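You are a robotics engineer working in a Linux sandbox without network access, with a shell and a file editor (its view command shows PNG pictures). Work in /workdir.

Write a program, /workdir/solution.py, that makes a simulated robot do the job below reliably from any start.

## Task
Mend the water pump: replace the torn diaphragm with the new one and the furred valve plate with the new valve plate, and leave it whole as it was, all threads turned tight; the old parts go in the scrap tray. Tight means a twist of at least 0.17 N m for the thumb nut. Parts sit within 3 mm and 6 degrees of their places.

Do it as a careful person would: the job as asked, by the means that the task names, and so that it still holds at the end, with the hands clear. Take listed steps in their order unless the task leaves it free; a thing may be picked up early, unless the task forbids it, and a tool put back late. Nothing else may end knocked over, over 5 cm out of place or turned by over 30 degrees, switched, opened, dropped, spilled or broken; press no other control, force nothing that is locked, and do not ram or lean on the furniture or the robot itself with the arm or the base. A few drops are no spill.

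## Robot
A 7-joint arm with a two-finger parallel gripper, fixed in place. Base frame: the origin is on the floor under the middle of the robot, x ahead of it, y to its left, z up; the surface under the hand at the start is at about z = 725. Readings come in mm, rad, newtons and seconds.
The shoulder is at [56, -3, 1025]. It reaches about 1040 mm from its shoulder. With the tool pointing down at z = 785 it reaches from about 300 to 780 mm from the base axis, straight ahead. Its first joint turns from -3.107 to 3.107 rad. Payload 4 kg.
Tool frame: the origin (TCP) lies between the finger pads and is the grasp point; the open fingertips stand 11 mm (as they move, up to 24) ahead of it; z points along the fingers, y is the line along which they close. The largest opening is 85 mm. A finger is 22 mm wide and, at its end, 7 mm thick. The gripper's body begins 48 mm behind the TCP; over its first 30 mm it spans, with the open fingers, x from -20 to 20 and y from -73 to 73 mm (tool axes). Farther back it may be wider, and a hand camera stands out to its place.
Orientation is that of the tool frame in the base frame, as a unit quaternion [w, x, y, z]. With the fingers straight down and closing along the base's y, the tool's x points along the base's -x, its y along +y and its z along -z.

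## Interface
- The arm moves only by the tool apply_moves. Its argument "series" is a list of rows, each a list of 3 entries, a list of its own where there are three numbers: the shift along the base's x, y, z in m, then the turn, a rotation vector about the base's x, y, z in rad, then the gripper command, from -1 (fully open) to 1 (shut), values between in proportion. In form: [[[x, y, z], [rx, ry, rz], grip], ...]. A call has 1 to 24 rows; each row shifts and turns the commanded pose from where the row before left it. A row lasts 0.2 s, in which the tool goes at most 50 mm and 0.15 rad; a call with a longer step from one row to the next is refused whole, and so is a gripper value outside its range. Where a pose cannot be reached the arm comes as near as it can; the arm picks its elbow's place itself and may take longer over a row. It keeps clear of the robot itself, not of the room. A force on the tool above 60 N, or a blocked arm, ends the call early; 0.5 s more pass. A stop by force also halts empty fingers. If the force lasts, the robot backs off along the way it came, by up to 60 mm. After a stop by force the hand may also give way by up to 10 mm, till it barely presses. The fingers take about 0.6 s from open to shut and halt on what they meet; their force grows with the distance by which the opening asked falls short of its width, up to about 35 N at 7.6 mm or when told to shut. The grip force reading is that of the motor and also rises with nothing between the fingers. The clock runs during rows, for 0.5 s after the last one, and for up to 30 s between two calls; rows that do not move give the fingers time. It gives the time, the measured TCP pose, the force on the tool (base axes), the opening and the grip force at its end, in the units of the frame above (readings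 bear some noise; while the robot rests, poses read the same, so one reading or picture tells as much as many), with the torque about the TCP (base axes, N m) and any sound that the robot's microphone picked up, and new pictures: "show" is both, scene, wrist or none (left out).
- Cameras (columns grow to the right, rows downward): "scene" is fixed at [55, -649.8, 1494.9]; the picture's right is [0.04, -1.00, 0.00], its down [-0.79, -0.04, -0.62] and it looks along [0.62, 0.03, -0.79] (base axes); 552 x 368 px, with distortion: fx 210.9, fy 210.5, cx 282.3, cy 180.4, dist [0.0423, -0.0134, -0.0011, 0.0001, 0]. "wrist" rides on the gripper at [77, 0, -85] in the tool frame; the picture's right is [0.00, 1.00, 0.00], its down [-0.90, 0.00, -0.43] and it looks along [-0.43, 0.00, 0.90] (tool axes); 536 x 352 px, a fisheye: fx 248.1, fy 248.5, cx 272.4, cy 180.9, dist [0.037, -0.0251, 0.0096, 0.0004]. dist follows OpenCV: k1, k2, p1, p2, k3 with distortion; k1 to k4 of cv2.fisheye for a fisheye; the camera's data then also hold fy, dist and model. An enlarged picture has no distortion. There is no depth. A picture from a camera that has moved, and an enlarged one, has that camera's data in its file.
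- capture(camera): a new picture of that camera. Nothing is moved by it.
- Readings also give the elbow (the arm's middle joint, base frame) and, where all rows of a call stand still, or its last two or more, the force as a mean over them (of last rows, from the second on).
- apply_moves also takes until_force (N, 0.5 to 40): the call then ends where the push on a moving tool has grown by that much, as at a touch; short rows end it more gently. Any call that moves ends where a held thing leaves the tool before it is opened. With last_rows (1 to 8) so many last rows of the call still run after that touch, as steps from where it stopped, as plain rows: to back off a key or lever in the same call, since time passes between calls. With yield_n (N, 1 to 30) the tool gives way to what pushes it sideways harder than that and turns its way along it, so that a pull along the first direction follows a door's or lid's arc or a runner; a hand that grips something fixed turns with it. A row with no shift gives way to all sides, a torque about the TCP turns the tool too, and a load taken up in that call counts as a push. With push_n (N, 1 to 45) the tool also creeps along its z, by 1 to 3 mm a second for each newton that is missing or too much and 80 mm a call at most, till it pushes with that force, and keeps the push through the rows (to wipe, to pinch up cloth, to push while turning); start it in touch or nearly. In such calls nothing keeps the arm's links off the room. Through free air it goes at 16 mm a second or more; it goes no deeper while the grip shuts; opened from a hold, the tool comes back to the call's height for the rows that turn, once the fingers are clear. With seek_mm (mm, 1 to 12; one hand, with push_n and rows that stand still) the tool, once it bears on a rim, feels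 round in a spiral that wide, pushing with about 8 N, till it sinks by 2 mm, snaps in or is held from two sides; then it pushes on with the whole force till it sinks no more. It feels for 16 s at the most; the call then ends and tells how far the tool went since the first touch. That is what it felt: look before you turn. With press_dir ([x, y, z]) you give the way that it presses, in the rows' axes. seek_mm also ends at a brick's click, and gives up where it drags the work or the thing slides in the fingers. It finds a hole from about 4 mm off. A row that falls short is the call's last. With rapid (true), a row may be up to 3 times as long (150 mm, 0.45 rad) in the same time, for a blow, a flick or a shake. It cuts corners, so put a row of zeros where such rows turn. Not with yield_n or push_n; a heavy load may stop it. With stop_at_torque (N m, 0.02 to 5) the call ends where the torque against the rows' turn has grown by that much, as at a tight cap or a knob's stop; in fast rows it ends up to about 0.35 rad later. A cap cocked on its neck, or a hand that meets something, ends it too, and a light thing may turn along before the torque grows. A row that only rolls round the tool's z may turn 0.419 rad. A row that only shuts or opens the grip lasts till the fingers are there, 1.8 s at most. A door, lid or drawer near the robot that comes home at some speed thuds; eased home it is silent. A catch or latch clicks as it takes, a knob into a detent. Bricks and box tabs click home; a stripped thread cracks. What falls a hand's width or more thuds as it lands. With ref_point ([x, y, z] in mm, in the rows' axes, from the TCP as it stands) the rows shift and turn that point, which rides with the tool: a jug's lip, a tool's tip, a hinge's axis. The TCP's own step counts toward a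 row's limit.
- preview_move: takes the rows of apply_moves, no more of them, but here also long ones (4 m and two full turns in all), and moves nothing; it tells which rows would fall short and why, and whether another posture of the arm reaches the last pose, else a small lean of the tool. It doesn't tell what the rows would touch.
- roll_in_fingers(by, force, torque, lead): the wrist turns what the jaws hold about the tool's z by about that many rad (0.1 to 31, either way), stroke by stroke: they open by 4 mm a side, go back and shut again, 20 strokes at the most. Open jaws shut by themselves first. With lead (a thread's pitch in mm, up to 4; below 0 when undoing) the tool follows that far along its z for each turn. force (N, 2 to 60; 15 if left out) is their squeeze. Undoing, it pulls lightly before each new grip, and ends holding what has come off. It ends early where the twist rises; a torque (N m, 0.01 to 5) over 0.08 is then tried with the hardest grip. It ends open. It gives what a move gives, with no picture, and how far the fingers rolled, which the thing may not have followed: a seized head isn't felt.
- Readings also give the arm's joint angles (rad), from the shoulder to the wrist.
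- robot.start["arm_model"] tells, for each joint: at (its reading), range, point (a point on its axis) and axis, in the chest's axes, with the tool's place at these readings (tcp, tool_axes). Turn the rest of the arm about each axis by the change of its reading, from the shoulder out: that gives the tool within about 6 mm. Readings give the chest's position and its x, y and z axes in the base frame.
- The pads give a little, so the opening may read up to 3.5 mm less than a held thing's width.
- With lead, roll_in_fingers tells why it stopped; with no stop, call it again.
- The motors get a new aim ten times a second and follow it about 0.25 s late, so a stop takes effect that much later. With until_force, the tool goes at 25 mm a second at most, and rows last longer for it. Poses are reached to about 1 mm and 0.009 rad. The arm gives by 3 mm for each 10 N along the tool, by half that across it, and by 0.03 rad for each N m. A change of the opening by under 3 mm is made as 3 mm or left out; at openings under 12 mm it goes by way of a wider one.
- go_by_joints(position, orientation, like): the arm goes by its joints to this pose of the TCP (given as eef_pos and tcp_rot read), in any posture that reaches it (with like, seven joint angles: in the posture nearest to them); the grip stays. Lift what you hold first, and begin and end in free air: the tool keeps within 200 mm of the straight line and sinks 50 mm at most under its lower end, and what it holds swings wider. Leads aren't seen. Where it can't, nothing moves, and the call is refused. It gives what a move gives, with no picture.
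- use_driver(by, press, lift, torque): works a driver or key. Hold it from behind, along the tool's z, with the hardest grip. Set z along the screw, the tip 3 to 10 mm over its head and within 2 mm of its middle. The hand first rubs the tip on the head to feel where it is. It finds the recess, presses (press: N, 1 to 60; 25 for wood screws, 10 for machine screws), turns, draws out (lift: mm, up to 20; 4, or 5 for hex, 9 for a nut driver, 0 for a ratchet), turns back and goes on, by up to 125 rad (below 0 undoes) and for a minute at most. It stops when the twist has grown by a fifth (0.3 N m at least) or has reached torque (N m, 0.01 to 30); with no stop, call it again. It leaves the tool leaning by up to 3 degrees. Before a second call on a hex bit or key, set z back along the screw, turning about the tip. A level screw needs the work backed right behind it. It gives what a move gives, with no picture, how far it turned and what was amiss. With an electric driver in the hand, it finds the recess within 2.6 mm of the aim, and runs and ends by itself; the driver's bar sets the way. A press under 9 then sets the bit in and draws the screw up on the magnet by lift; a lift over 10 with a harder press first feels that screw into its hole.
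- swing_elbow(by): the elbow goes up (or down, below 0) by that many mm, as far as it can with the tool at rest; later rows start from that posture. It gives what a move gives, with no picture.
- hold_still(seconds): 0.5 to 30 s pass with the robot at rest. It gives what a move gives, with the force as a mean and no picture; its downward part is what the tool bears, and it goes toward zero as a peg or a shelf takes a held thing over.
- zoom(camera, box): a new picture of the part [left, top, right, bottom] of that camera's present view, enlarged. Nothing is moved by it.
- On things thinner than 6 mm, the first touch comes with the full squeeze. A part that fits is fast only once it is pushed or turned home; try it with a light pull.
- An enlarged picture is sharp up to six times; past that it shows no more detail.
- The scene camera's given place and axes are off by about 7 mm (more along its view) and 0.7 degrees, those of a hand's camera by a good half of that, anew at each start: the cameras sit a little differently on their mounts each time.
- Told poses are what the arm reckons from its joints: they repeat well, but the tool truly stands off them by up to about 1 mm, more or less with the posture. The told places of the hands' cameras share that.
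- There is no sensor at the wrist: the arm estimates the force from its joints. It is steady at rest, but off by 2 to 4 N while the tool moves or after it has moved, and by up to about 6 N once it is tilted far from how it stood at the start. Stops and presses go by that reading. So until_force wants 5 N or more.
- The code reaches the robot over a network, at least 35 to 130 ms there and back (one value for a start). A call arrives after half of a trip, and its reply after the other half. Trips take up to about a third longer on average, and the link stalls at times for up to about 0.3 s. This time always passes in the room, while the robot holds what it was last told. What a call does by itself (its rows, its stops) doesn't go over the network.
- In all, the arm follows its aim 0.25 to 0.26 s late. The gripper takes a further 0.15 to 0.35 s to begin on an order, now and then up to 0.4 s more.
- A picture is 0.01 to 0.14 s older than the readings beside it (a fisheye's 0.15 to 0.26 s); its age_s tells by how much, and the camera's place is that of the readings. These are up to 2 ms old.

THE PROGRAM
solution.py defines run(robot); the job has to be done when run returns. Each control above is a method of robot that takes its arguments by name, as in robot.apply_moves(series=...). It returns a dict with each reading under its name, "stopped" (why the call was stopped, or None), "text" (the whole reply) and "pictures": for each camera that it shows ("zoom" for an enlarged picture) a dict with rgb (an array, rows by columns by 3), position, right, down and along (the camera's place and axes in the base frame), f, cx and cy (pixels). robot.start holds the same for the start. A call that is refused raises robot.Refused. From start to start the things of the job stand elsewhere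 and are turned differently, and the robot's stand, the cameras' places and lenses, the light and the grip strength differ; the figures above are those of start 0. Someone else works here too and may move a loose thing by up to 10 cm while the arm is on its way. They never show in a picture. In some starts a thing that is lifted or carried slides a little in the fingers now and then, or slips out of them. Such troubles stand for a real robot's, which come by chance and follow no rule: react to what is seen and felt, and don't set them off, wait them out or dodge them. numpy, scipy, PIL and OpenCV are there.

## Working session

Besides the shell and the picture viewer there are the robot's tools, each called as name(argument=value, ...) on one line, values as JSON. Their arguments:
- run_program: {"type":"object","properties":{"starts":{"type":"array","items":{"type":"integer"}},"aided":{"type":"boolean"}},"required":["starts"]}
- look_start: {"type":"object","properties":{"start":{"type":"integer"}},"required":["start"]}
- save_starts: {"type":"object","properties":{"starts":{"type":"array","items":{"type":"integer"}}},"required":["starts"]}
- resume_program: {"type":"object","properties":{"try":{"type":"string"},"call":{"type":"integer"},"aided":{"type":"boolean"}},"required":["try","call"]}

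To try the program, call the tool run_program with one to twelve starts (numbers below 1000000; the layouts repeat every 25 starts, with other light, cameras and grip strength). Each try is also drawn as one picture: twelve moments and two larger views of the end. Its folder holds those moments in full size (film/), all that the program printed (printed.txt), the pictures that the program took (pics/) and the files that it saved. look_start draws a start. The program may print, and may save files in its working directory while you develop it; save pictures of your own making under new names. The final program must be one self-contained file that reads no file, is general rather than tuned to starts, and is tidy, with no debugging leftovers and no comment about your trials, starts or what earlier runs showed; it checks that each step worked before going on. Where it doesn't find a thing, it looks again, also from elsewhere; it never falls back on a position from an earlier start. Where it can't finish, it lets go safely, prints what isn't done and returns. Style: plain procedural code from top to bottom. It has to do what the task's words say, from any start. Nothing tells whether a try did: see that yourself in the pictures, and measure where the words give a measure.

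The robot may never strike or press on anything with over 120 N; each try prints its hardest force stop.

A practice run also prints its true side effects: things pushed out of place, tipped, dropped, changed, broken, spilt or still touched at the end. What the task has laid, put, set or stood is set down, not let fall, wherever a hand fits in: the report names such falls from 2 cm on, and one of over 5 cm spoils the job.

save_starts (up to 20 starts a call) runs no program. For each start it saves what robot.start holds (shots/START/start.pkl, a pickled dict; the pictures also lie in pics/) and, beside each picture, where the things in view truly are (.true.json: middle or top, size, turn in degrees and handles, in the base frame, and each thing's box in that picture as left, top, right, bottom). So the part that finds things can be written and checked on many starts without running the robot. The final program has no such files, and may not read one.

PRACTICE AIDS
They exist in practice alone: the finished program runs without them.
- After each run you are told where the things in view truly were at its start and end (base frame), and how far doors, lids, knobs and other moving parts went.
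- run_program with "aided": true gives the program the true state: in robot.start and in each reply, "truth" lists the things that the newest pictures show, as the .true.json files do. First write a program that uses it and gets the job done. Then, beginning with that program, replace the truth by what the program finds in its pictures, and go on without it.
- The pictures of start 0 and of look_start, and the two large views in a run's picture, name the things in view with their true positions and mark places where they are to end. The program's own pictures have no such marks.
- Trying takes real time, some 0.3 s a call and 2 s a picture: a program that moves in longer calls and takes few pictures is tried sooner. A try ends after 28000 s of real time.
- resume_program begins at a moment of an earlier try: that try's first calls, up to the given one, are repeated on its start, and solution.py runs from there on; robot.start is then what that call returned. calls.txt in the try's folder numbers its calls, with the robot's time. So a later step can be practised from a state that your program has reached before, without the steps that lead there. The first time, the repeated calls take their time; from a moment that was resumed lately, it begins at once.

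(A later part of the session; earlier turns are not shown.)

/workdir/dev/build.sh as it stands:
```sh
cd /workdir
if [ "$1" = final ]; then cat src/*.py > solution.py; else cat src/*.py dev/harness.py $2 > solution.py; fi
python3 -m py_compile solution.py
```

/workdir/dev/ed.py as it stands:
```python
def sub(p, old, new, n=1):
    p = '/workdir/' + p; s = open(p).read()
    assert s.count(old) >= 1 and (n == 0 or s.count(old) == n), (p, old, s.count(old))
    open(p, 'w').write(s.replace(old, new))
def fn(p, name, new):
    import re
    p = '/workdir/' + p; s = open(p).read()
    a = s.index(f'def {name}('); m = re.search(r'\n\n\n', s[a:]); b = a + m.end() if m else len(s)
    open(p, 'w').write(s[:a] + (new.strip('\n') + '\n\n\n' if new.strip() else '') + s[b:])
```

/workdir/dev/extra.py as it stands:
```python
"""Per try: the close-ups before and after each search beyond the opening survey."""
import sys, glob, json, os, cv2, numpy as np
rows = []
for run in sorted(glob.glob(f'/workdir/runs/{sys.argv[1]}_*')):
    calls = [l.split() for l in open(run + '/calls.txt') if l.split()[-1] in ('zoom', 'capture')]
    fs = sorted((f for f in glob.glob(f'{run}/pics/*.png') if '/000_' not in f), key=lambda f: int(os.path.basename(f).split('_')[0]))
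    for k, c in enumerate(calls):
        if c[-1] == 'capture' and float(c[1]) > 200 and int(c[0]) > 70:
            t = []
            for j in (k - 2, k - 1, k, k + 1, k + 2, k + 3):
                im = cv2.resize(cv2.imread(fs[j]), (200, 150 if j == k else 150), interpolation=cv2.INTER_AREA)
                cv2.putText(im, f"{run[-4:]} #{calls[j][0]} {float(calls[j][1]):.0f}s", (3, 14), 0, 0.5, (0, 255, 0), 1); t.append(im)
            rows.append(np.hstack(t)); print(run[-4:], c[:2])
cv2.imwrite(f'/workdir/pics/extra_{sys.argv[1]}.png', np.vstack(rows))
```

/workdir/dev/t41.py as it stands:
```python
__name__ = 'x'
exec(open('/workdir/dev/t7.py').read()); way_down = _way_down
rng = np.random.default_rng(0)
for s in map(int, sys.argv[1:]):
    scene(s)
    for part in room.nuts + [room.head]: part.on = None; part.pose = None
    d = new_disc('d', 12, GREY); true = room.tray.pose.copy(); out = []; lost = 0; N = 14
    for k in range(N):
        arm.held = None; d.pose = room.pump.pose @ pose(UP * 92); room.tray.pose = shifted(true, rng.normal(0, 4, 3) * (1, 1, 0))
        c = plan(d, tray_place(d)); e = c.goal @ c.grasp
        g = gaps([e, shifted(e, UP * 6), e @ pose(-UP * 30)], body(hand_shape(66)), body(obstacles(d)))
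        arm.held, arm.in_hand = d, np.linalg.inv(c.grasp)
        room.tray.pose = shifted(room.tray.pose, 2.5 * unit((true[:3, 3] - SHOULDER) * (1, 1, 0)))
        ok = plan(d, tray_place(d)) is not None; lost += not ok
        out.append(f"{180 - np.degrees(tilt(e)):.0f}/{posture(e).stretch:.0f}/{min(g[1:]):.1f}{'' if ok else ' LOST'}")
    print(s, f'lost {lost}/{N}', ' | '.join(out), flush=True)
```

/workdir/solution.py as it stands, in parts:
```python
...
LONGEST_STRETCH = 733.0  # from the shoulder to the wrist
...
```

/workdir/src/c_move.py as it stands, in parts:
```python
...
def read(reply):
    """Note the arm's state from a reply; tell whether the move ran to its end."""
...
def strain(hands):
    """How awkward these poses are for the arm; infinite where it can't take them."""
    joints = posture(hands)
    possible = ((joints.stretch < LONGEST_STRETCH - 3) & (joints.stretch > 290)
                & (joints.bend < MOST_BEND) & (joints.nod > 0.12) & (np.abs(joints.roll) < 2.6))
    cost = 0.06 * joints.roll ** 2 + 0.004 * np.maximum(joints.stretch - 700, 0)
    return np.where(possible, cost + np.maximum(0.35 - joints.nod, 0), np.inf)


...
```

```bash
cd /workdir; cp solution.py dev/solution_038.py; mkdir -p dev/src_038; cp src/*.py dev/src_038/; cat > /tmp/e.py <<'EOF'
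exec(open('/workdir/dev/ed.py').read())
sub('src/c_move.py', "0.004 * np.maximum(joints.stretch - 700, 0)", "0.9 * np.exp((joints.stretch - LONGEST_STRETCH) / 8)")
EOF
python3 /tmp/e.py; awk 'length > 100 {print FILENAME": "FNR}' src/*.py; timeout 500 python3 dev/t41.py 5 0; sh dev/build.sh dev
```

```text
5 lost 0/14 10/699/7.0 | 10/701/7.0 | 10/695/7.0 | 10/700/7.0 | 10/698/7.0 | 10/700/7.0 | 10/695/7.0 | 10/702/7.0 | 10/699/7.0 | 10/700/7.0 | 10/699/7.0 | 10/698/7.0 | 10/699/7.0 | 10/704/7.0
0 lost 0/14 0/694/7.0 | 0/690/7.0 | 0/692/7.0 | 0/695/7.0 | 0/693/7.0 | 0/701/7.0 | 0/700/7.0 | 0/694/7.0 | 0/692/7.0 | 0/694/7.0 | 0/699/7.0 | 0/697/7.0 | 0/688/7.0 | 0/697/7.0
```

run_program(starts=[2005,2013,2014,2017,2023,2024], aided=true)

```text
start 2005: the program ran to its end; ended at 1430 s after 526 calls; force stops 0; side effects: none; picture: runs/039_start2005/film.png
truly, at the start (base frame, mm): new diaphragm middle [274.0, -629.0, 730.0], turned 30.0 degrees; new valve plate middle [429.0, -728.0, 731.0], turned -124.0 degrees; pump head middle [400.0, -569.0, 832.0], turned -135.0 degrees; thumb nut middle [400.0, -527.0, 852.0], turned -135.0 degrees; thumb nut middle [442.0, -569.0, 852.0], turned -135.0 degrees; thumb nut middle [357.0, -569.0, 852.0], turned -135.0 degrees; thumb nut middle [400.0, -612.0, 852.0], turned -135.0 degrees; scrap top [187.0, -781.0, 729.0], turned -135.0 degrees; red pipe middle [709.0, -183.0, 763.0], turned -135.0 degrees; brass inlet cap middle [686.0, -85.0, 732.0], turned -135.0 degrees; red pipe middle [747.0, -221.0, 763.0], turned -135.0 degrees; blue pipe middle [756.0, -136.0, 763.0], turned -135.0 degrees; blue pipe middle [794.0, -175.0, 763.0], turned -135.0 degrees; parts board middle [771.0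, -198.0, 735.0], turned -135.0 degrees; pressure gauge middle [791.0, -265.0, 753.0], turned -135.0 degrees
truly, at the end (base frame, mm): pump head middle [400.0, -570.0, 832.0], turned -135.0 degrees; thumb nut middle [399.0, -527.0, 852.0], turned -58.0 degrees; thumb nut middle [442.0, -569.0, 852.0], turned -11.0 degrees; thumb nut middle [357.0, -569.0, 852.0], turned -41.0 degrees; thumb nut middle [400.0, -611.0, 852.0], turned 147.0 degrees; torn diaphragm middle [199.0, -795.0, 734.0], turned -165.0 degrees; furred valve plate middle [153.0, -746.0, 735.0], turned -176.0 degrees; scrap top [187.0, -781.0, 729.0], turned -135.0 degrees; pump motor middle [399.0, -569.0, 788.0], turned -135.0 degrees
The pump is mended.

start 2013: the program ran to its end; ended at 1391 s after 570 calls; force stops 0; side effects: none; picture: runs/039_start2013/film.png
truly, at the start (base frame, mm): new diaphragm middle [196.0, -688.0, 730.0], turned 35.0 degrees; new valve plate middle [132.0, -612.0, 731.0], turned -174.0 degrees; pump head middle [258.0, -499.0, 832.0], turned -135.0 degrees; thumb nut middle [258.0, -456.0, 852.0], turned -135.0 degrees; thumb nut middle [301.0, -499.0, 852.0], turned -135.0 degrees; thumb nut middle [216.0, -499.0, 852.0], turned -135.0 degrees; thumb nut middle [258.0, -541.0, 852.0], turned -135.0 degrees; scrap top [46.0, -711.0, 729.0], turned -135.0 degrees; pump motor middle [258.0, -499.0, 788.0], turned -135.0 degrees; scrap tray middle [46.0, -711.0, 739.0], turned -135.0 degrees
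truly, at the end (base frame, mm): pump head middle [259.0, -497.0, 832.0], turned -136.0 degrees; thumb nut middle [259.0, -454.0, 852.0], turned -38.0 degrees; thumb nut middle [301.0, -497.0, 852.0], turned 3.0 degrees; thumb nut middle [216.0, -496.0, 852.0], turned -1.0 degrees; thumb nut middle [258.0, -539.0, 852.0], turned -55.0 degrees; torn diaphragm middle [82.0, -746.0, 734.0], turned -150.0 degrees; furred valve plate middle [12.0, -678.0, 735.0], turned -165.0 degrees; scrap top [46.0, -711.0, 729.0], turned -135.0 degrees; pump motor middle [259.0, -497.0, 788.0], turned -136.0 degrees
The pump is mended.

start 2014: the program ran to its end; ended at 1420 s after 580 calls; force stops 0; side effects: none; picture: runs/039_start2014/film.png
truly, at the start (base frame, mm): new diaphragm middle [96.0, -534.0, 730.0], turned 17.0 degrees; new valve plate middle [220.0, -597.0, 731.0], turned -11.0 degrees; pump head middle [293.0, -463.0, 832.0], turned -135.0 degrees; thumb nut middle [293.0, -421.0, 852.0], turned -135.0 degrees; thumb nut middle [336.0, -463.0, 852.0], turned -135.0 degrees; thumb nut middle [251.0, -463.0, 852.0], turned -135.0 degrees; thumb nut middle [293.0, -506.0, 852.0], turned -135.0 degrees; scrap top [81.0, -675.0, 729.0], turned -135.0 degrees; pump motor middle [293.0, -463.0, 788.0], turned -135.0 degrees; scrap tray middle [81.0, -675.0, 739.0], turned -135.0 degrees
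truly, at the end (base frame, mm): pump head middle [292.0, -462.0, 832.0], turned -137.0 degrees; thumb nut middle [293.0, -420.0, 852.0], turned -39.0 degrees; thumb nut middle [335.0, -463.0, 852.0], turned 4.0 degrees; thumb nut middle [250.0, -461.0, 852.0], turned 48.0 degrees; thumb nut middle [291.0, -505.0, 852.0], turned 28.0 degrees; torn diaphragm middle [116.0, -711.0, 734.0], turned -150.0 degrees; furred valve plate middle [70.0, -663.0, 735.0], turned -165.0 degrees; scrap top [81.0, -675.0, 729.0], turned -135.0 degrees; pump motor middle [292.0, -462.0, 788.0], turned -136.0 degrees
The pump is mended.

start 2017: the program ran to its end; ended at 1348 s after 507 calls; force stops 0; side effects: none; picture: runs/039_start2017/film.png
truly, at the start (base frame, mm): new diaphragm middle [382.0, -343.0, 730.0], turned -148.0 degrees; new valve plate middle [386.0, -634.0, 731.0], turned 9.0 degrees; pump head middle [435.0, -463.0, 832.0], turned -135.0 degrees; thumb nut middle [435.0, -421.0, 852.0], turned -135.0 degrees; thumb nut middle [477.0, -463.0, 852.0], turned -135.0 degrees; thumb nut middle [392.0, -463.0, 852.0], turned -135.0 degrees; thumb nut middle [435.0, -506.0, 852.0], turned -135.0 degrees; scrap top [222.0, -584.0, 729.0], turned -31.0 degrees
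truly, at the end (base frame, mm): pump head middle [435.0, -463.0, 832.0], turned -135.0 degrees; thumb nut middle [435.0, -420.0, 852.0], turned -43.0 degrees; thumb nut middle [477.0, -463.0, 852.0], turned -22.0 degrees; thumb nut middle [392.0, -463.0, 852.0], turned -50.0 degrees; thumb nut middle [435.0, -505.0, 852.0], turned -35.0 degrees; torn diaphragm middle [248.0, -542.0, 734.0], turned 149.0 degrees; furred valve plate middle [214.0, -599.0, 735.0], turned -166.0 degrees; scrap top [222.0, -584.0, 729.0], turned -31.0 degrees; pump motor middle [435.0, -463.0, 788.0], turned -135.0 degrees; scrap tray middle [222.0, -584.0, 739.0], turned -31.0 degrees
The pump is mended.

start 2023: the program ran to its end; ended at 1375 s after 535 calls; force stops 0; side effects: none; picture: runs/039_start2023/film.png
truly, at the start (base frame, mm): new diaphragm middle [162.0, -488.0, 730.0], turned 99.0 degrees; new valve plate middle [275.0, -366.0, 731.0], turned -172.0 degrees; pump head middle [329.0, -499.0, 832.0], turned -135.0 degrees; thumb nut middle [329.0, -456.0, 852.0], turned -135.0 degrees; thumb nut middle [371.0, -499.0, 852.0], turned -135.0 degrees; thumb nut middle [286.0, -499.0, 852.0], turned -135.0 degrees; thumb nut middle [329.0, -541.0, 852.0], turned -135.0 degrees; scrap top [245.0, -719.0, 729.0], turned 115.0 degrees; red pipe middle [639.0, -112.0, 763.0], turned -135.0 degrees; red pipe middle [677.0, -151.0, 763.0], turned -135.0 degrees; blue pipe middle [685.0, -66.0, 763.0], turned -135.0 degrees; brass inlet cap middle [615.0, -14.0, 732.0], turned -135.0 degrees; pressure gauge middle [721.0, -194.0, 753.0], turned -135.0 degrees
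truly, at the end (base frame, mm): pump head middle [332.0, -499.0, 832.0], turned -137.0 degrees; thumb nut middle [333.0, -456.0, 852.0], turned 3.0 degrees; thumb nut middle [374.0, -500.0, 852.0], turned -71.0 degrees; thumb nut middle [289.0, -497.0, 852.0], turned 6.0 degrees; thumb nut middle [330.0, -541.0, 852.0], turned -35.0 degrees; torn diaphragm middle [200.0, -740.0, 734.0], turned 145.0 degrees; furred valve plate middle [261.0, -713.0, 735.0], turned -170.0 degrees; scrap top [245.0, -719.0, 729.0], turned 115.0 degrees; pump motor middle [331.0, -498.0, 788.0], turned -137.0 degrees
The pump is mended.

start 2024: the program ran to its end; ended at 1384 s after 540 calls; force stops 0; side effects: none; picture: runs/039_start2024/film.png
truly, at the start (base frame, mm): new diaphragm middle [304.0, -649.0, 730.0], turned 45.0 degrees; new valve plate middle [99.0, -523.0, 731.0], turned 32.0 degrees; pump head middle [258.0, -499.0, 832.0], turned -135.0 degrees; thumb nut middle [258.0, -456.0, 852.0], turned -135.0 degrees; thumb nut middle [301.0, -499.0, 852.0], turned -135.0 degrees; thumb nut middle [216.0, -499.0, 852.0], turned -135.0 degrees; thumb nut middle [258.0, -541.0, 852.0], turned -135.0 degrees; scrap top [46.0, -711.0, 729.0], turned -135.0 degrees; pump motor middle [258.0, -499.0, 788.0], turned -135.0 degrees
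truly, at the end (base frame, mm): pump head middle [258.0, -498.0, 832.0], turned -136.0 degrees; thumb nut middle [258.0, -455.0, 852.0], turned -35.0 degrees; thumb nut middle [300.0, -498.0, 852.0], turned 22.0 degrees; thumb nut middle [215.0, -497.0, 852.0], turned -10.0 degrees; thumb nut middle [257.0, -540.0, 852.0], turned -46.0 degrees; torn diaphragm middle [58.0, -724.0, 734.0], turned 180.0 degrees; furred valve plate middle [12.0, -677.0, 735.0], turned -150.0 degrees; scrap top [46.0, -711.0, 729.0], turned -135.0 degrees; pump motor middle [258.0, -498.0, 788.0], turned -136.0 degrees
The pump is mended.
```

```bash
cd /workdir; for d in runs/039_*; do echo "== $d"; grep -E "!|= False|RAISED|> find_again|> set_aside|NONE" $d/log.txt | cut -c1-170 | head -16; done
```

```text
== runs/039_start2005
   319 #114    !STOP stopped in row 1: the held thing left the tool; the commanded pose is now the measured one [-0.3, -1.3, -1.6]
   319 #114   < bring RAISED Slipped('a part slipped out of the fingers') hand[ 399.6 -610.2  903.2] lean0 j7=2.55/2.66 w=0.0
   319 #114   > find_again thumb nut
   339 #123   < pick thumb nut  = False at[ 399.8 -611.4  858.7] tilt0 err[-0.2  0.6  0.7] dyaw0.0 truetilt0   
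   686 #257    > find_again furred valve plate
== runs/039_start2013
   741 #333   !STOP stopped in row 4: the held thing left the tool; the commanded pose is now the measured one [-0.4, -0.7, -1.6]
   741 #333  < bring RAISED Slipped('a part slipped out of the fingers') hand[ 507.4 -343.6  897.9] lean0 j7=-0.48/-0.13 w=0.0
   741 #333  > find_again pump head
  1365 #554 - refresh furred valve plate = False at[  32.2 -699.4  735.3] tilt0 err[ 20.2 -21.4   0.3] dyaw0.1 truetilt0  q0.13@554 
  1365 #554 > find_again furred valve plate
== runs/039_start2014
   568 #200    !STOP stopped in row 6: the held thing left the tool; the commanded pose is now the measured one [0.8, 1.1, 0.7]
   568 #200    !SOUND heard thud
   568 #200   < bring RAISED Slipped('a part slipped out of the fingers') hand[ 205.2 -453.2  903.2] lean0 j7=0.81/1.45 w=0.0
   568 #200   > find_again thumb nut
   578 #206   - plan thumb nut slope0 NONE 0s
   582 #208    - plan thumb nut slope9 NONE 0s
   582 #208   < pick thumb nut  = False at[ 202.7 -439.1  735.5] tilt75 err[-1.3  0.9 -0.5] dyaw0.0 truetilt76   
   582 #208    !UNWIND hand[ 172.3 -420.3  789.3] lean24 j7=0.09/1.53 w=38.3
   606 #222   > set_aside thumb nut
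   606 #222    - plan thumb nut slope0 NONE 0s
   963 #422   - bears_twist = False 0.314 [(852.0, -37.0)]  19s
== runs/039_start2017
    13 #6    !SHORT row 1 (row 1: joint 1 at its end (1 is at the shoulder); short by 24.0 mm and 0.087 rad) [-3.061, -0.564, -1.555, 1.763, -0.84, 1.138, 0.787]
    14 #7    !SHORT row 1 (row 1: joint 1 at its end (1 is at the shoulder); short by 29.0 mm and 0.087 rad) [-3.061, -0.564, -1.555, 1.763, -0.84, 1.138, 0.787]
    14 #7    !UNWIND hand[ 354.4 -369.9 1038.3] lean22 j7=0.79/-0.00 w=16.4
== runs/039_start2023
  1192 #467   - bears_twist = False 0.367 [(852.0, -70.0)]  26s
== runs/039_start2024
  1195 #470   - bears_twist = False 0.593 [(852.0, 22.0)]  12s
```

```bash
cd /workdir; sh dev/build.sh final; cat src/*.py | cmp - solution.py && echo same; diff dev/solution_038.py solution.py; md5sum solution.py; grep -nE "truth|open\(|pickle|imwrite|sleep|_log" solution.py
```

```text
same
553c553
<     cost = 0.06 * joints.roll ** 2 + 0.004 * np.maximum(joints.stretch - 700, 0)
---
>     cost = 0.06 * joints.roll ** 2 + 0.9 * np.exp((joints.stretch - LONGEST_STRETCH) / 8)
921aa74677489495d0b9f9285ad7b577  solution.py
```

run_program(starts=[3000,3001,3003,3005,3008,3011,3013,3016,3019,3020,3022,3024])

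```text
start 3000: the program ran to its end; ended at 1425 s after 532 calls; force stops 0; side effects: none; picture: runs/040_start3000/film.png
truly, at the start (base frame, mm): new diaphragm middle [389.0, -599.0, 730.0], turned -156.0 degrees; new valve plate middle [450.0, -671.0, 731.0], turned -175.0 degrees; pump head middle [470.0, -499.0, 832.0], turned -135.0 degrees; thumb nut middle [470.0, -456.0, 852.0], turned -135.0 degrees; thumb nut middle [513.0, -499.0, 852.0], turned -135.0 degrees; thumb nut middle [428.0, -499.0, 852.0], turned -135.0 degrees; thumb nut middle [470.0, -541.0, 852.0], turned -135.0 degrees; scrap top [258.0, -711.0, 729.0], turned -135.0 degrees; pump motor middle [470.0, -499.0, 788.0], turned -135.0 degrees
truly, at the end (base frame, mm): pump head middle [469.0, -498.0, 832.0], turned -135.0 degrees; thumb nut middle [470.0, -455.0, 852.0], turned -48.0 degrees; thumb nut middle [512.0, -498.0, 852.0], turned -4.0 degrees; thumb nut middle [427.0, -497.0, 852.0], turned -59.0 degrees; thumb nut middle [468.0, -540.0, 852.0], turned 2.0 degrees; torn diaphragm middle [271.0, -723.0, 734.0], turned -165.0 degrees; furred valve plate middle [223.0, -676.0, 735.0], turned -150.0 degrees; scrap top [258.0, -711.0, 729.0], turned -135.0 degrees; pump motor middle [469.0, -498.0, 788.0], turned -136.0 degrees
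The pump is mended.

start 3001: the program ran to its end; ended at 1439 s after 554 calls; force stops 0; side effects: none; picture: runs/040_start3001/film.png
truly, at the start (base frame, mm): new diaphragm middle [252.0, -616.0, 730.0], turned -115.0 degrees; new valve plate middle [193.0, -519.0, 731.0], turned -74.0 degrees; pump head middle [364.0, -534.0, 832.0], turned -135.0 degrees; thumb nut middle [364.0, -491.0, 852.0], turned -135.0 degrees; thumb nut middle [407.0, -534.0, 852.0], turned -135.0 degrees; thumb nut middle [322.0, -534.0, 852.0], turned -135.0 degrees; thumb nut middle [364.0, -576.0, 852.0], turned -135.0 degrees; scrap top [152.0, -746.0, 729.0], turned -135.0 degrees
truly, at the end (base frame, mm): pump head middle [364.0, -532.0, 832.0], turned -135.0 degrees; thumb nut middle [364.0, -490.0, 852.0], turned -53.0 degrees; thumb nut middle [407.0, -533.0, 852.0], turned -31.0 degrees; thumb nut middle [322.0, -533.0, 852.0], turned -24.0 degrees; thumb nut middle [364.0, -575.0, 852.0], turned -30.0 degrees; torn diaphragm middle [165.0, -759.0, 734.0], turned -165.0 degrees; furred valve plate middle [117.0, -712.0, 735.0], turned -165.0 degrees; scrap top [152.0, -747.0, 729.0], turned -135.0 degrees; pump motor middle [364.0, -533.0, 788.0], turned -135.0 degrees
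The pump is mended.

start 3003: the program ran to its end; ended at 1388 s after 528 calls; force stops 0; side effects: none; picture: runs/040_start3003/film.png
truly, at the start (base frame, mm): new diaphragm middle [188.0, -549.0, 730.0], turned 49.0 degrees; new valve plate middle [560.0, -361.0, 731.0], turned 155.0 degrees; pump head middle [435.0, -463.0, 832.0], turned -135.0 degrees; thumb nut middle [435.0, -421.0, 852.0], turned -135.0 degrees; thumb nut middle [477.0, -463.0, 852.0], turned -135.0 degrees; thumb nut middle [392.0, -463.0, 852.0], turned -135.0 degrees; thumb nut middle [435.0, -506.0, 852.0], turned -135.0 degrees; scrap top [330.0, -673.0, 729.0], turned 97.0 degrees; pump motor middle [435.0, -463.0, 788.0], turned -135.0 degrees
truly, at the end (base frame, mm): pump head middle [435.0, -461.0, 832.0], turned -137.0 degrees; thumb nut middle [436.0, -419.0, 852.0], turned -62.0 degrees; thumb nut middle [477.0, -463.0, 852.0], turned -48.0 degrees; thumb nut middle [392.0, -460.0, 852.0], turned -43.0 degrees; thumb nut middle [433.0, -504.0, 852.0], turned -51.0 degrees; torn diaphragm middle [380.0, -666.0, 734.0], turned -113.0 degrees; furred valve plate middle [313.0, -675.0, 735.0], turned -151.0 degrees; scrap top [330.0, -673.0, 729.0], turned 97.0 degrees; pump motor middle [435.0, -461.0, 788.0], turned -137.0 degrees; scrap tray middle [330.0, -673.0, 739.0], turned 97.0 degrees
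The pump is mended.

start 3005: the program ran to its end; ended at 1438 s after 528 calls; force stops 0; side effects: none; picture: runs/040_start3005/film.png
truly, at the start (base frame, mm): new diaphragm middle [274.0, -629.0, 730.0], turned 30.0 degrees; new valve plate middle [429.0, -728.0, 731.0], turned -124.0 degrees; pump head middle [400.0, -569.0, 832.0], turned -135.0 degrees; thumb nut middle [400.0, -527.0, 852.0], turned -135.0 degrees; thumb nut middle [442.0, -569.0, 852.0], turned -135.0 degrees; thumb nut middle [357.0, -569.0, 852.0], turned -135.0 degrees; thumb nut middle [400.0, -612.0, 852.0], turned -135.0 degrees; scrap top [187.0, -781.0, 729.0], turned -135.0 degrees; pump motor middle [400.0, -569.0, 788.0], turned -135.0 degrees
truly, at the end (base frame, mm): pump head middle [400.0, -568.0, 832.0], turned -136.0 degrees; thumb nut middle [399.0, -526.0, 852.0], turned -55.0 degrees; thumb nut middle [441.0, -569.0, 852.0], turned -11.0 degrees; thumb nut middle [356.0, -568.0, 852.0], turned -48.0 degrees; thumb nut middle [398.0, -611.0, 852.0], turned -102.0 degrees; torn diaphragm middle [197.0, -792.0, 734.0], turned -166.0 degrees; furred valve plate middle [152.0, -746.0, 735.0], turned -165.0 degrees; scrap top [187.0, -781.0, 729.0], turned -135.0 degrees; pump motor middle [399.0, -568.0, 788.0], turned -136.0 degrees
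The pump is mended.

start 3008: the program ran to its end; ended at 1571 s after 673 calls; force stops 0; side effects: none; picture: runs/040_start3008/film.png
truly, at the start (base frame, mm): new diaphragm middle [349.0, -243.0, 730.0], turned 56.0 degrees; new valve plate middle [197.0, -677.0, 731.0], turned 168.0 degrees; pump head middle [329.0, -428.0, 832.0], turned -135.0 degrees; thumb nut middle [329.0, -385.0, 852.0], turned -135.0 degrees; thumb nut middle [371.0, -428.0, 852.0], turned -135.0 degrees; thumb nut middle [286.0, -428.0, 852.0], turned -135.0 degrees; thumb nut middle [329.0, -470.0, 852.0], turned -135.0 degrees; scrap top [110.0, -509.0, 729.0], turned 48.0 degrees; scrap tray middle [110.0, -509.0, 739.0], turned 48.0 degrees
truly, at the end (base frame, mm): pump head middle [328.0, -426.0, 832.0], turned -138.0 degrees; thumb nut middle [330.0, -384.0, 852.0], turned 26.0 degrees; thumb nut middle [370.0, -428.0, 852.0], turned 8.0 degrees; thumb nut middle [285.0, -424.0, 852.0], turned -170.0 degrees; thumb nut middle [326.0, -469.0, 852.0], turned 1.0 degrees; torn diaphragm middle [151.0, -539.0, 734.0], turned -165.0 degrees; furred valve plate middle [96.0, -499.0, 735.0], turned 167.0 degrees; scrap top [108.0, -512.0, 729.0], turned 47.0 degrees; pump motor middle [328.0, -426.0, 788.0], turned -138.0 degrees; scrap tray middle [108.0, -512.0, 739.0], turned 47.0 degrees
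The pump is mended.

start 3011: the program ran to its end; ended at 1417 s after 560 calls; force stops 0; side effects: none; picture: runs/040_start3011/film.png
truly, at the start (base frame, mm): new diaphragm middle [155.0, -452.0, 730.0], turned -78.0 degrees; new valve plate middle [334.0, -686.0, 731.0], turned 81.0 degrees; pump head middle [329.0, -499.0, 832.0], turned -135.0 degrees; thumb nut middle [329.0, -456.0, 852.0], turned -135.0 degrees; thumb nut middle [371.0, -499.0, 852.0], turned -135.0 degrees; thumb nut middle [286.0, -499.0, 852.0], turned -135.0 degrees; thumb nut middle [329.0, -541.0, 852.0], turned -135.0 degrees; scrap top [117.0, -711.0, 729.0], turned -135.0 degrees; pump motor middle [329.0, -499.0, 788.0], turned -135.0 degrees
truly, at the end (base frame, mm): pump head middle [330.0, -498.0, 832.0], turned -137.0 degrees; thumb nut middle [331.0, -455.0, 852.0], turned -2.0 degrees; thumb nut middle [372.0, -499.0, 852.0], turned -152.0 degrees; thumb nut middle [287.0, -497.0, 852.0], turned 14.0 degrees; thumb nut middle [329.0, -540.0, 852.0], turned -29.0 degrees; torn diaphragm middle [152.0, -746.0, 734.0], turned -149.0 degrees; furred valve plate middle [104.0, -700.0, 735.0], turned -165.0 degrees; scrap top [117.0, -711.0, 729.0], turned -135.0 degrees; pump motor middle [330.0, -498.0, 788.0], turned -137.0 degrees
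The pump is mended.

start 3013: the program ran to its end; ended at 1355 s after 534 calls; force stops 0; side effects: none; picture: runs/040_start3013/film.png
truly, at the start (base frame, mm): new diaphragm middle [196.0, -688.0, 730.0], turned 35.0 degrees; new valve plate middle [132.0, -612.0, 731.0], turned -174.0 degrees; pump head middle [258.0, -499.0, 832.0], turned -135.0 degrees; thumb nut middle [258.0, -456.0, 852.0], turned -135.0 degrees; thumb nut middle [301.0, -499.0, 852.0], turned -135.0 degrees; thumb nut middle [216.0, -499.0, 852.0], turned -135.0 degrees; thumb nut middle [258.0, -541.0, 852.0], turned -135.0 degrees; scrap top [46.0, -711.0, 729.0], turned -135.0 degrees; pump motor middle [258.0, -499.0, 788.0], turned -135.0 degrees; red pipe middle [568.0, -112.0, 763.0], turned -135.0 degrees; red pipe middle [606.0, -151.0, 763.0], turned -135.0 degrees
truly, at the end (base frame, mm): pump head middle [258.0, -498.0, 832.0], turned -137.0 degrees; thumb nut middle [258.0, -455.0, 852.0], turned -21.0 degrees; thumb nut middle [300.0, -499.0, 852.0], turned 27.0 degrees; thumb nut middle [215.0, -497.0, 852.0], turned 2.0 degrees; thumb nut middle [256.0, -540.0, 852.0], turned -47.0 degrees; torn diaphragm middle [81.0, -746.0, 734.0], turned -150.0 degrees; furred valve plate middle [34.0, -699.0, 735.0], turned -165.0 degrees; scrap top [46.0, -711.0, 729.0], turned -135.0 degrees; pump motor middle [257.0, -498.0, 788.0], turned -136.0 degrees
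The pump is mended.

start 3016: the program ran to its end; ended at 1374 s after 579 calls; force stops 0; side effects: none; picture: runs/040_start3016/film.png
truly, at the start (base frame, mm): new diaphragm middle [112.0, -468.0, 730.0], turned 31.0 degrees; new valve plate middle [254.0, -584.0, 731.0], turned 137.0 degrees; pump head middle [258.0, -428.0, 832.0], turned -135.0 degrees; thumb nut middle [258.0, -385.0, 852.0], turned -135.0 degrees; thumb nut middle [301.0, -428.0, 852.0], turned -135.0 degrees; thumb nut middle [216.0, -428.0, 852.0], turned -135.0 degrees; thumb nut middle [258.0, -470.0, 852.0], turned -135.0 degrees; scrap top [46.0, -640.0, 729.0], turned -135.0 degrees; scrap tray middle [46.0, -640.0, 739.0], turned -135.0 degrees
truly, at the end (base frame, mm): pump head middle [261.0, -426.0, 832.0], turned -137.0 degrees; thumb nut middle [261.0, -384.0, 852.0], turned 22.0 degrees; thumb nut middle [302.0, -427.0, 852.0], turned 145.0 degrees; thumb nut middle [217.0, -425.0, 852.0], turned -64.0 degrees; thumb nut middle [258.0, -468.0, 852.0], turned -5.0 degrees; torn diaphragm middle [11.0, -604.0, 734.0], turned -150.0 degrees; furred valve plate middle [58.0, -653.0, 735.0], turned -165.0 degrees; scrap top [46.0, -640.0, 729.0], turned -135.0 degrees; pump motor middle [260.0, -426.0, 788.0], turned -137.0 degrees
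The pump is mended.

start 3019: the program ran to its end; ended at 1355 s after 544 calls; force stops 0; side effects: none; picture: runs/040_start3019/film.png
truly, at the start (base frame, mm): new diaphragm middle [284.0, -244.0, 730.0], turned -33.0 degrees; new valve plate middle [315.0, -648.0, 731.0], turned -16.0 degrees; pump head middle [400.0, -357.0, 832.0], turned -135.0 degrees; thumb nut middle [400.0, -315.0, 852.0], turned -135.0 degrees; thumb nut middle [442.0, -357.0, 852.0], turned -135.0 degrees; thumb nut middle [357.0, -357.0, 852.0], turned -135.0 degrees; thumb nut middle [400.0, -400.0, 852.0], turned -135.0 degrees; scrap top [201.0, -444.0, 729.0], turned -80.0 degrees; scrap tray middle [201.0, -444.0, 739.0], turned -80.0 degrees; pump motor middle [400.0, -357.0, 788.0], turned -135.0 degrees
truly, at the end (base frame, mm): pump head middle [399.0, -353.0, 832.0], turned -138.0 degrees; thumb nut middle [401.0, -312.0, 852.0], turned -27.0 degrees; thumb nut middle [442.0, -356.0, 852.0], turned 6.0 degrees; thumb nut middle [357.0, -352.0, 852.0], turned -40.0 degrees; thumb nut middle [397.0, -396.0, 852.0], turned 10.0 degrees; torn diaphragm middle [152.0, -452.0, 734.0], turned -110.0 degrees; furred valve plate middle [218.0, -441.0, 735.0], turned -155.0 degrees; scrap top [201.0, -444.0, 729.0], turned -80.0 degrees; pump motor middle [399.0, -354.0, 788.0], turned -137.0 degrees; scrap tray middle [201.0, -444.0, 739.0], turned -80.0 degrees
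The pump is mended.

start 3020: the program ran to its end; ended at 1417 s after 559 calls; force stops 0; side effects: none; picture: runs/040_start3020/film.png
truly, at the start (base frame, mm): new diaphragm middle [213.0, -703.0, 730.0], turned 163.0 degrees; new valve plate middle [78.0, -586.0, 731.0], turned -41.0 degrees; pump head middle [329.0, -569.0, 832.0], turned -135.0 degrees; thumb nut middle [329.0, -527.0, 852.0], turned -135.0 degrees; thumb nut middle [371.0, -569.0, 852.0], turned -135.0 degrees; thumb nut middle [286.0, -569.0, 852.0], turned -135.0 degrees; thumb nut middle [329.0, -612.0, 852.0], turned -135.0 degrees; scrap top [117.0, -781.0, 729.0], turned -135.0 degrees; red pipe middle [639.0, -183.0, 763.0], turned -135.0 degrees; red pipe middle [677.0, -221.0, 763.0], turned -135.0 degrees; brass inlet cap middle [615.0, -85.0, 732.0], turned -135.0 degrees; blue pipe middle [685.0, -136.0, 763.0], turned -135.0 degrees
truly, at the end (base frame, mm): pump head middle [330.0, -569.0, 832.0], turned -135.0 degrees; thumb nut middle [329.0, -526.0, 852.0], turned -44.0 degrees; thumb nut middle [372.0, -569.0, 852.0], turned -3.0 degrees; thumb nut middle [287.0, -569.0, 852.0], turned -29.0 degrees; thumb nut middle [329.0, -611.0, 852.0], turned -144.0 degrees; torn diaphragm middle [129.0, -794.0, 734.0], turned -180.0 degrees; furred valve plate middle [81.0, -747.0, 735.0], turned -165.0 degrees; scrap top [117.0, -782.0, 729.0], turned -135.0 degrees; pump motor middle [329.0, -569.0, 788.0], turned -135.0 degrees; leaflet middle [472.0, -776.0, 858.0], turned -142.0 degrees
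The pump is mended.

start 3022: the program ran to its end; ended at 1431 s after 573 calls; force stops 0; side effects: none; picture: runs/040_start3022/film.png
truly, at the start (base frame, mm): new diaphragm middle [342.0, -667.0, 730.0], turned 172.0 degrees; new valve plate middle [145.0, -568.0, 731.0], turned 137.0 degrees; pump head middle [293.0, -534.0, 832.0], turned -135.0 degrees; thumb nut middle [293.0, -491.0, 852.0], turned -135.0 degrees; thumb nut middle [336.0, -534.0, 852.0], turned -135.0 degrees; thumb nut middle [251.0, -534.0, 852.0], turned -135.0 degrees; thumb nut middle [293.0, -576.0, 852.0], turned -135.0 degrees; scrap top [214.0, -763.0, 729.0], turned 131.0 degrees; red pipe middle [603.0, -148.0, 763.0], turned -135.0 degrees; red pipe middle [641.0, -186.0, 763.0], turned -135.0 degrees; pressure gauge middle [685.0, -230.0, 753.0], turned -135.0 degrees; pump motor middle [293.0, -534.0, 788.0], turned -135.0 degrees; parts board middle [665.0, -163.0, 735.0], turned -135.0 degrees; blue pipe middle [650.0, -101.0, 763.0], turned -135.0 degrees; end stop middle [728.0, -179.0, 750.0], turned -135.0 degrees; brass inlet cap middle [580.0, -50.0, 732.0], turned -135.0 degrees
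truly, at the end (base frame, mm): pump head middle [293.0, -533.0, 832.0], turned -137.0 degrees; thumb nut middle [295.0, -491.0, 852.0], turned -1.0 degrees; thumb nut middle [336.0, -534.0, 852.0], turned -82.0 degrees; thumb nut middle [251.0, -532.0, 852.0], turned -41.0 degrees; thumb nut middle [292.0, -576.0, 852.0], turned -18.0 degrees; torn diaphragm middle [202.0, -777.0, 734.0], turned 176.0 degrees; furred valve plate middle [251.0, -731.0, 735.0], turned 167.0 degrees; scrap top [214.0, -764.0, 729.0], turned 131.0 degrees; pump motor middle [294.0, -533.0, 788.0], turned -137.0 degrees
The pump is mended.

start 3024: the program ran to its end; ended at 1356 s after 536 calls; force stops 0; side effects: none; picture: runs/040_start3024/film.png
truly, at the start (base frame, mm): new diaphragm middle [304.0, -649.0, 730.0], turned 45.0 degrees; new valve plate middle [99.0, -523.0, 731.0], turned 32.0 degrees; pump head middle [258.0, -499.0, 832.0], turned -135.0 degrees; thumb nut middle [258.0, -456.0, 852.0], turned -135.0 degrees; thumb nut middle [301.0, -499.0, 852.0], turned -135.0 degrees; thumb nut middle [216.0, -499.0, 852.0], turned -135.0 degrees; thumb nut middle [258.0, -541.0, 852.0], turned -135.0 degrees; scrap top [46.0, -711.0, 729.0], turned -135.0 degrees; pump motor middle [258.0, -499.0, 788.0], turned -135.0 degrees
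truly, at the end (base frame, mm): pump head middle [258.0, -497.0, 832.0], turned -136.0 degrees; thumb nut middle [259.0, -455.0, 852.0], turned -22.0 degrees; thumb nut middle [301.0, -497.0, 852.0], turned 6.0 degrees; thumb nut middle [216.0, -497.0, 852.0], turned -5.0 degrees; thumb nut middle [258.0, -539.0, 852.0], turned -66.0 degrees; torn diaphragm middle [59.0, -722.0, 734.0], turned 180.0 degrees; furred valve plate middle [11.0, -677.0, 735.0], turned -150.0 degrees; scrap top [46.0, -711.0, 729.0], turned -135.0 degrees; pump motor middle [258.0, -497.0, 788.0], turned -136.0 degrees
The pump is mended.
```

```bash
cd /workdir; md5sum solution.py; cmp solution.py runs/040_start3000/solution.py && echo "same as run"; python3 dev/verify.py 040; sed -i 's/float(c\[1\]) > 200 and int(c\[0\]) > 70/int(c[0]) > 55/' dev/extra.py; python3 dev/extra.py 040; ls -la pics/verify_040.png pics/extra_040.png
```

```text
921aa74677489495d0b9f9285ad7b577  solution.py
same as run
3001 ['333', '750.6']
3008 ['359', '790.9']
3008 ['555', '1310.5']
3008 ['588', '1372.5']
3011 ['429', '1053.9']
3016 ['451', '1053.8']
3020 ['385', '930.4']
3022 ['431', '1068.5']
-rw-r--r-- 1 agent agent 1755389 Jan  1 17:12 pics/extra_040.png
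-rw-r--r-- 1 agent agent 2254596 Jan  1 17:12 pics/verify_040.png
```

View /workdir/pics/verify_040.png

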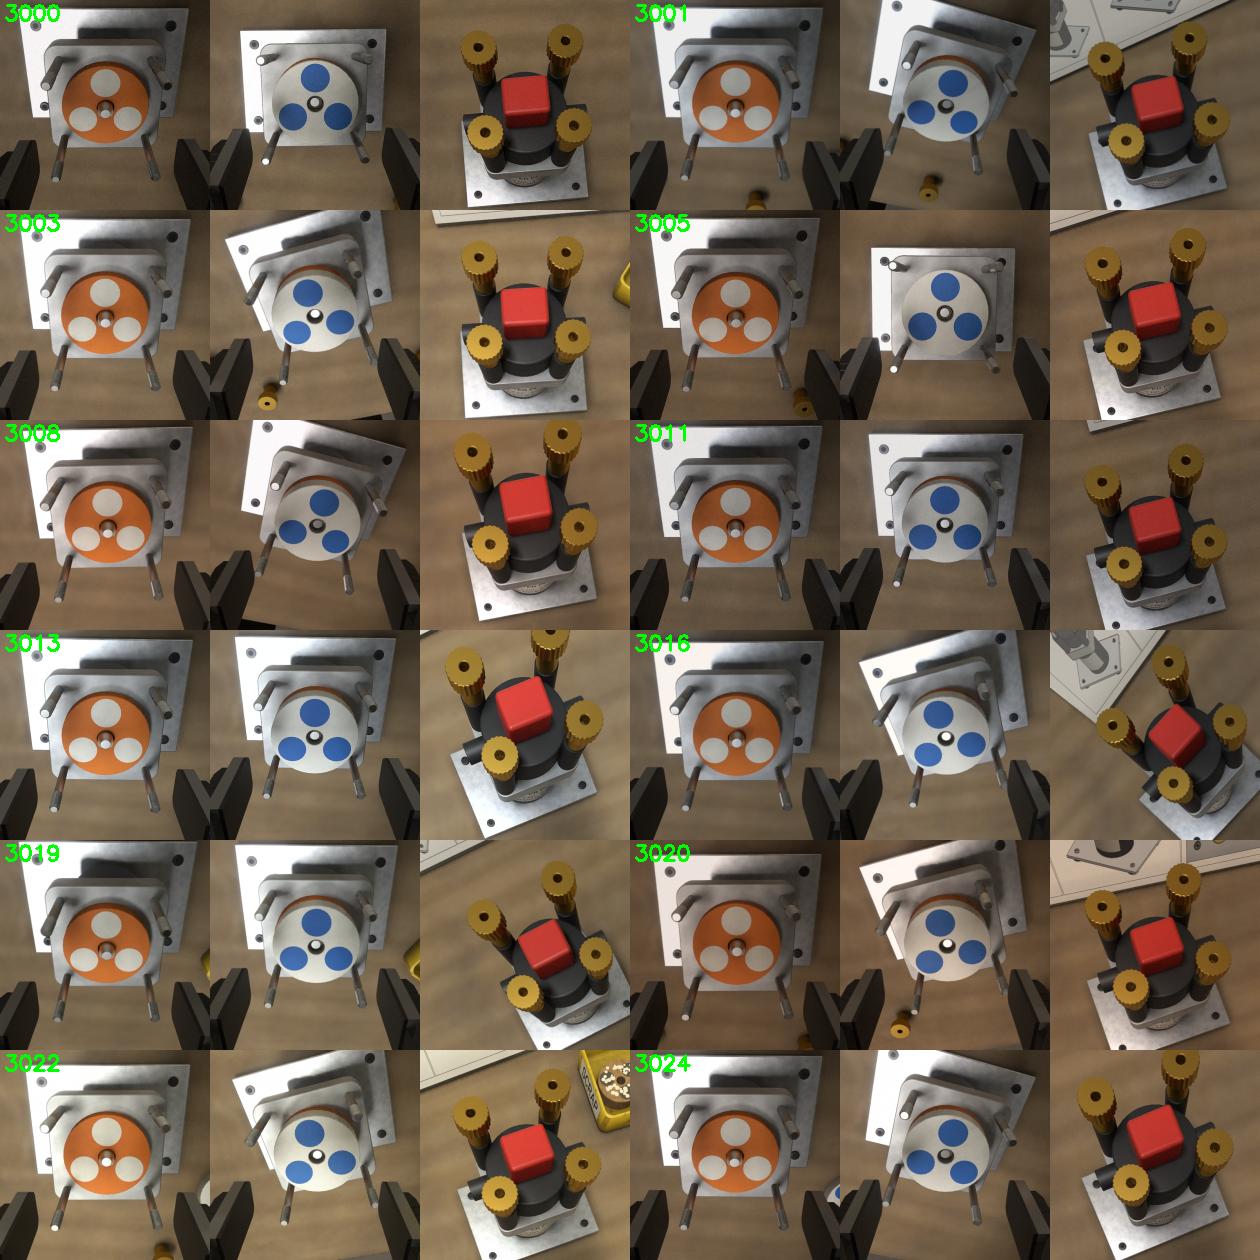

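View /workdir/pics/extra_040.png

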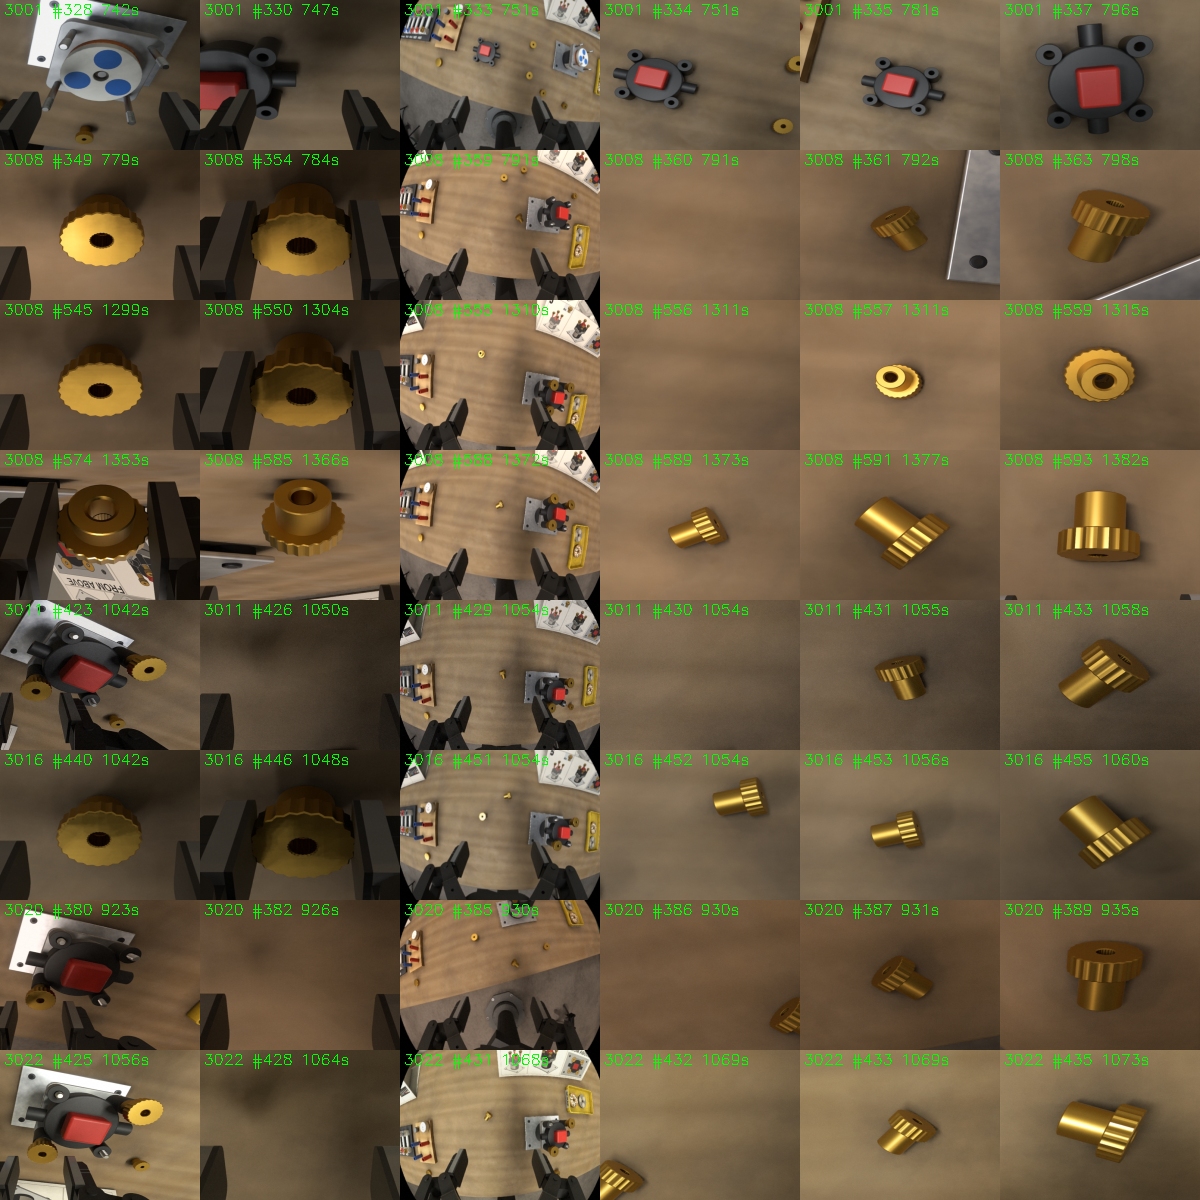

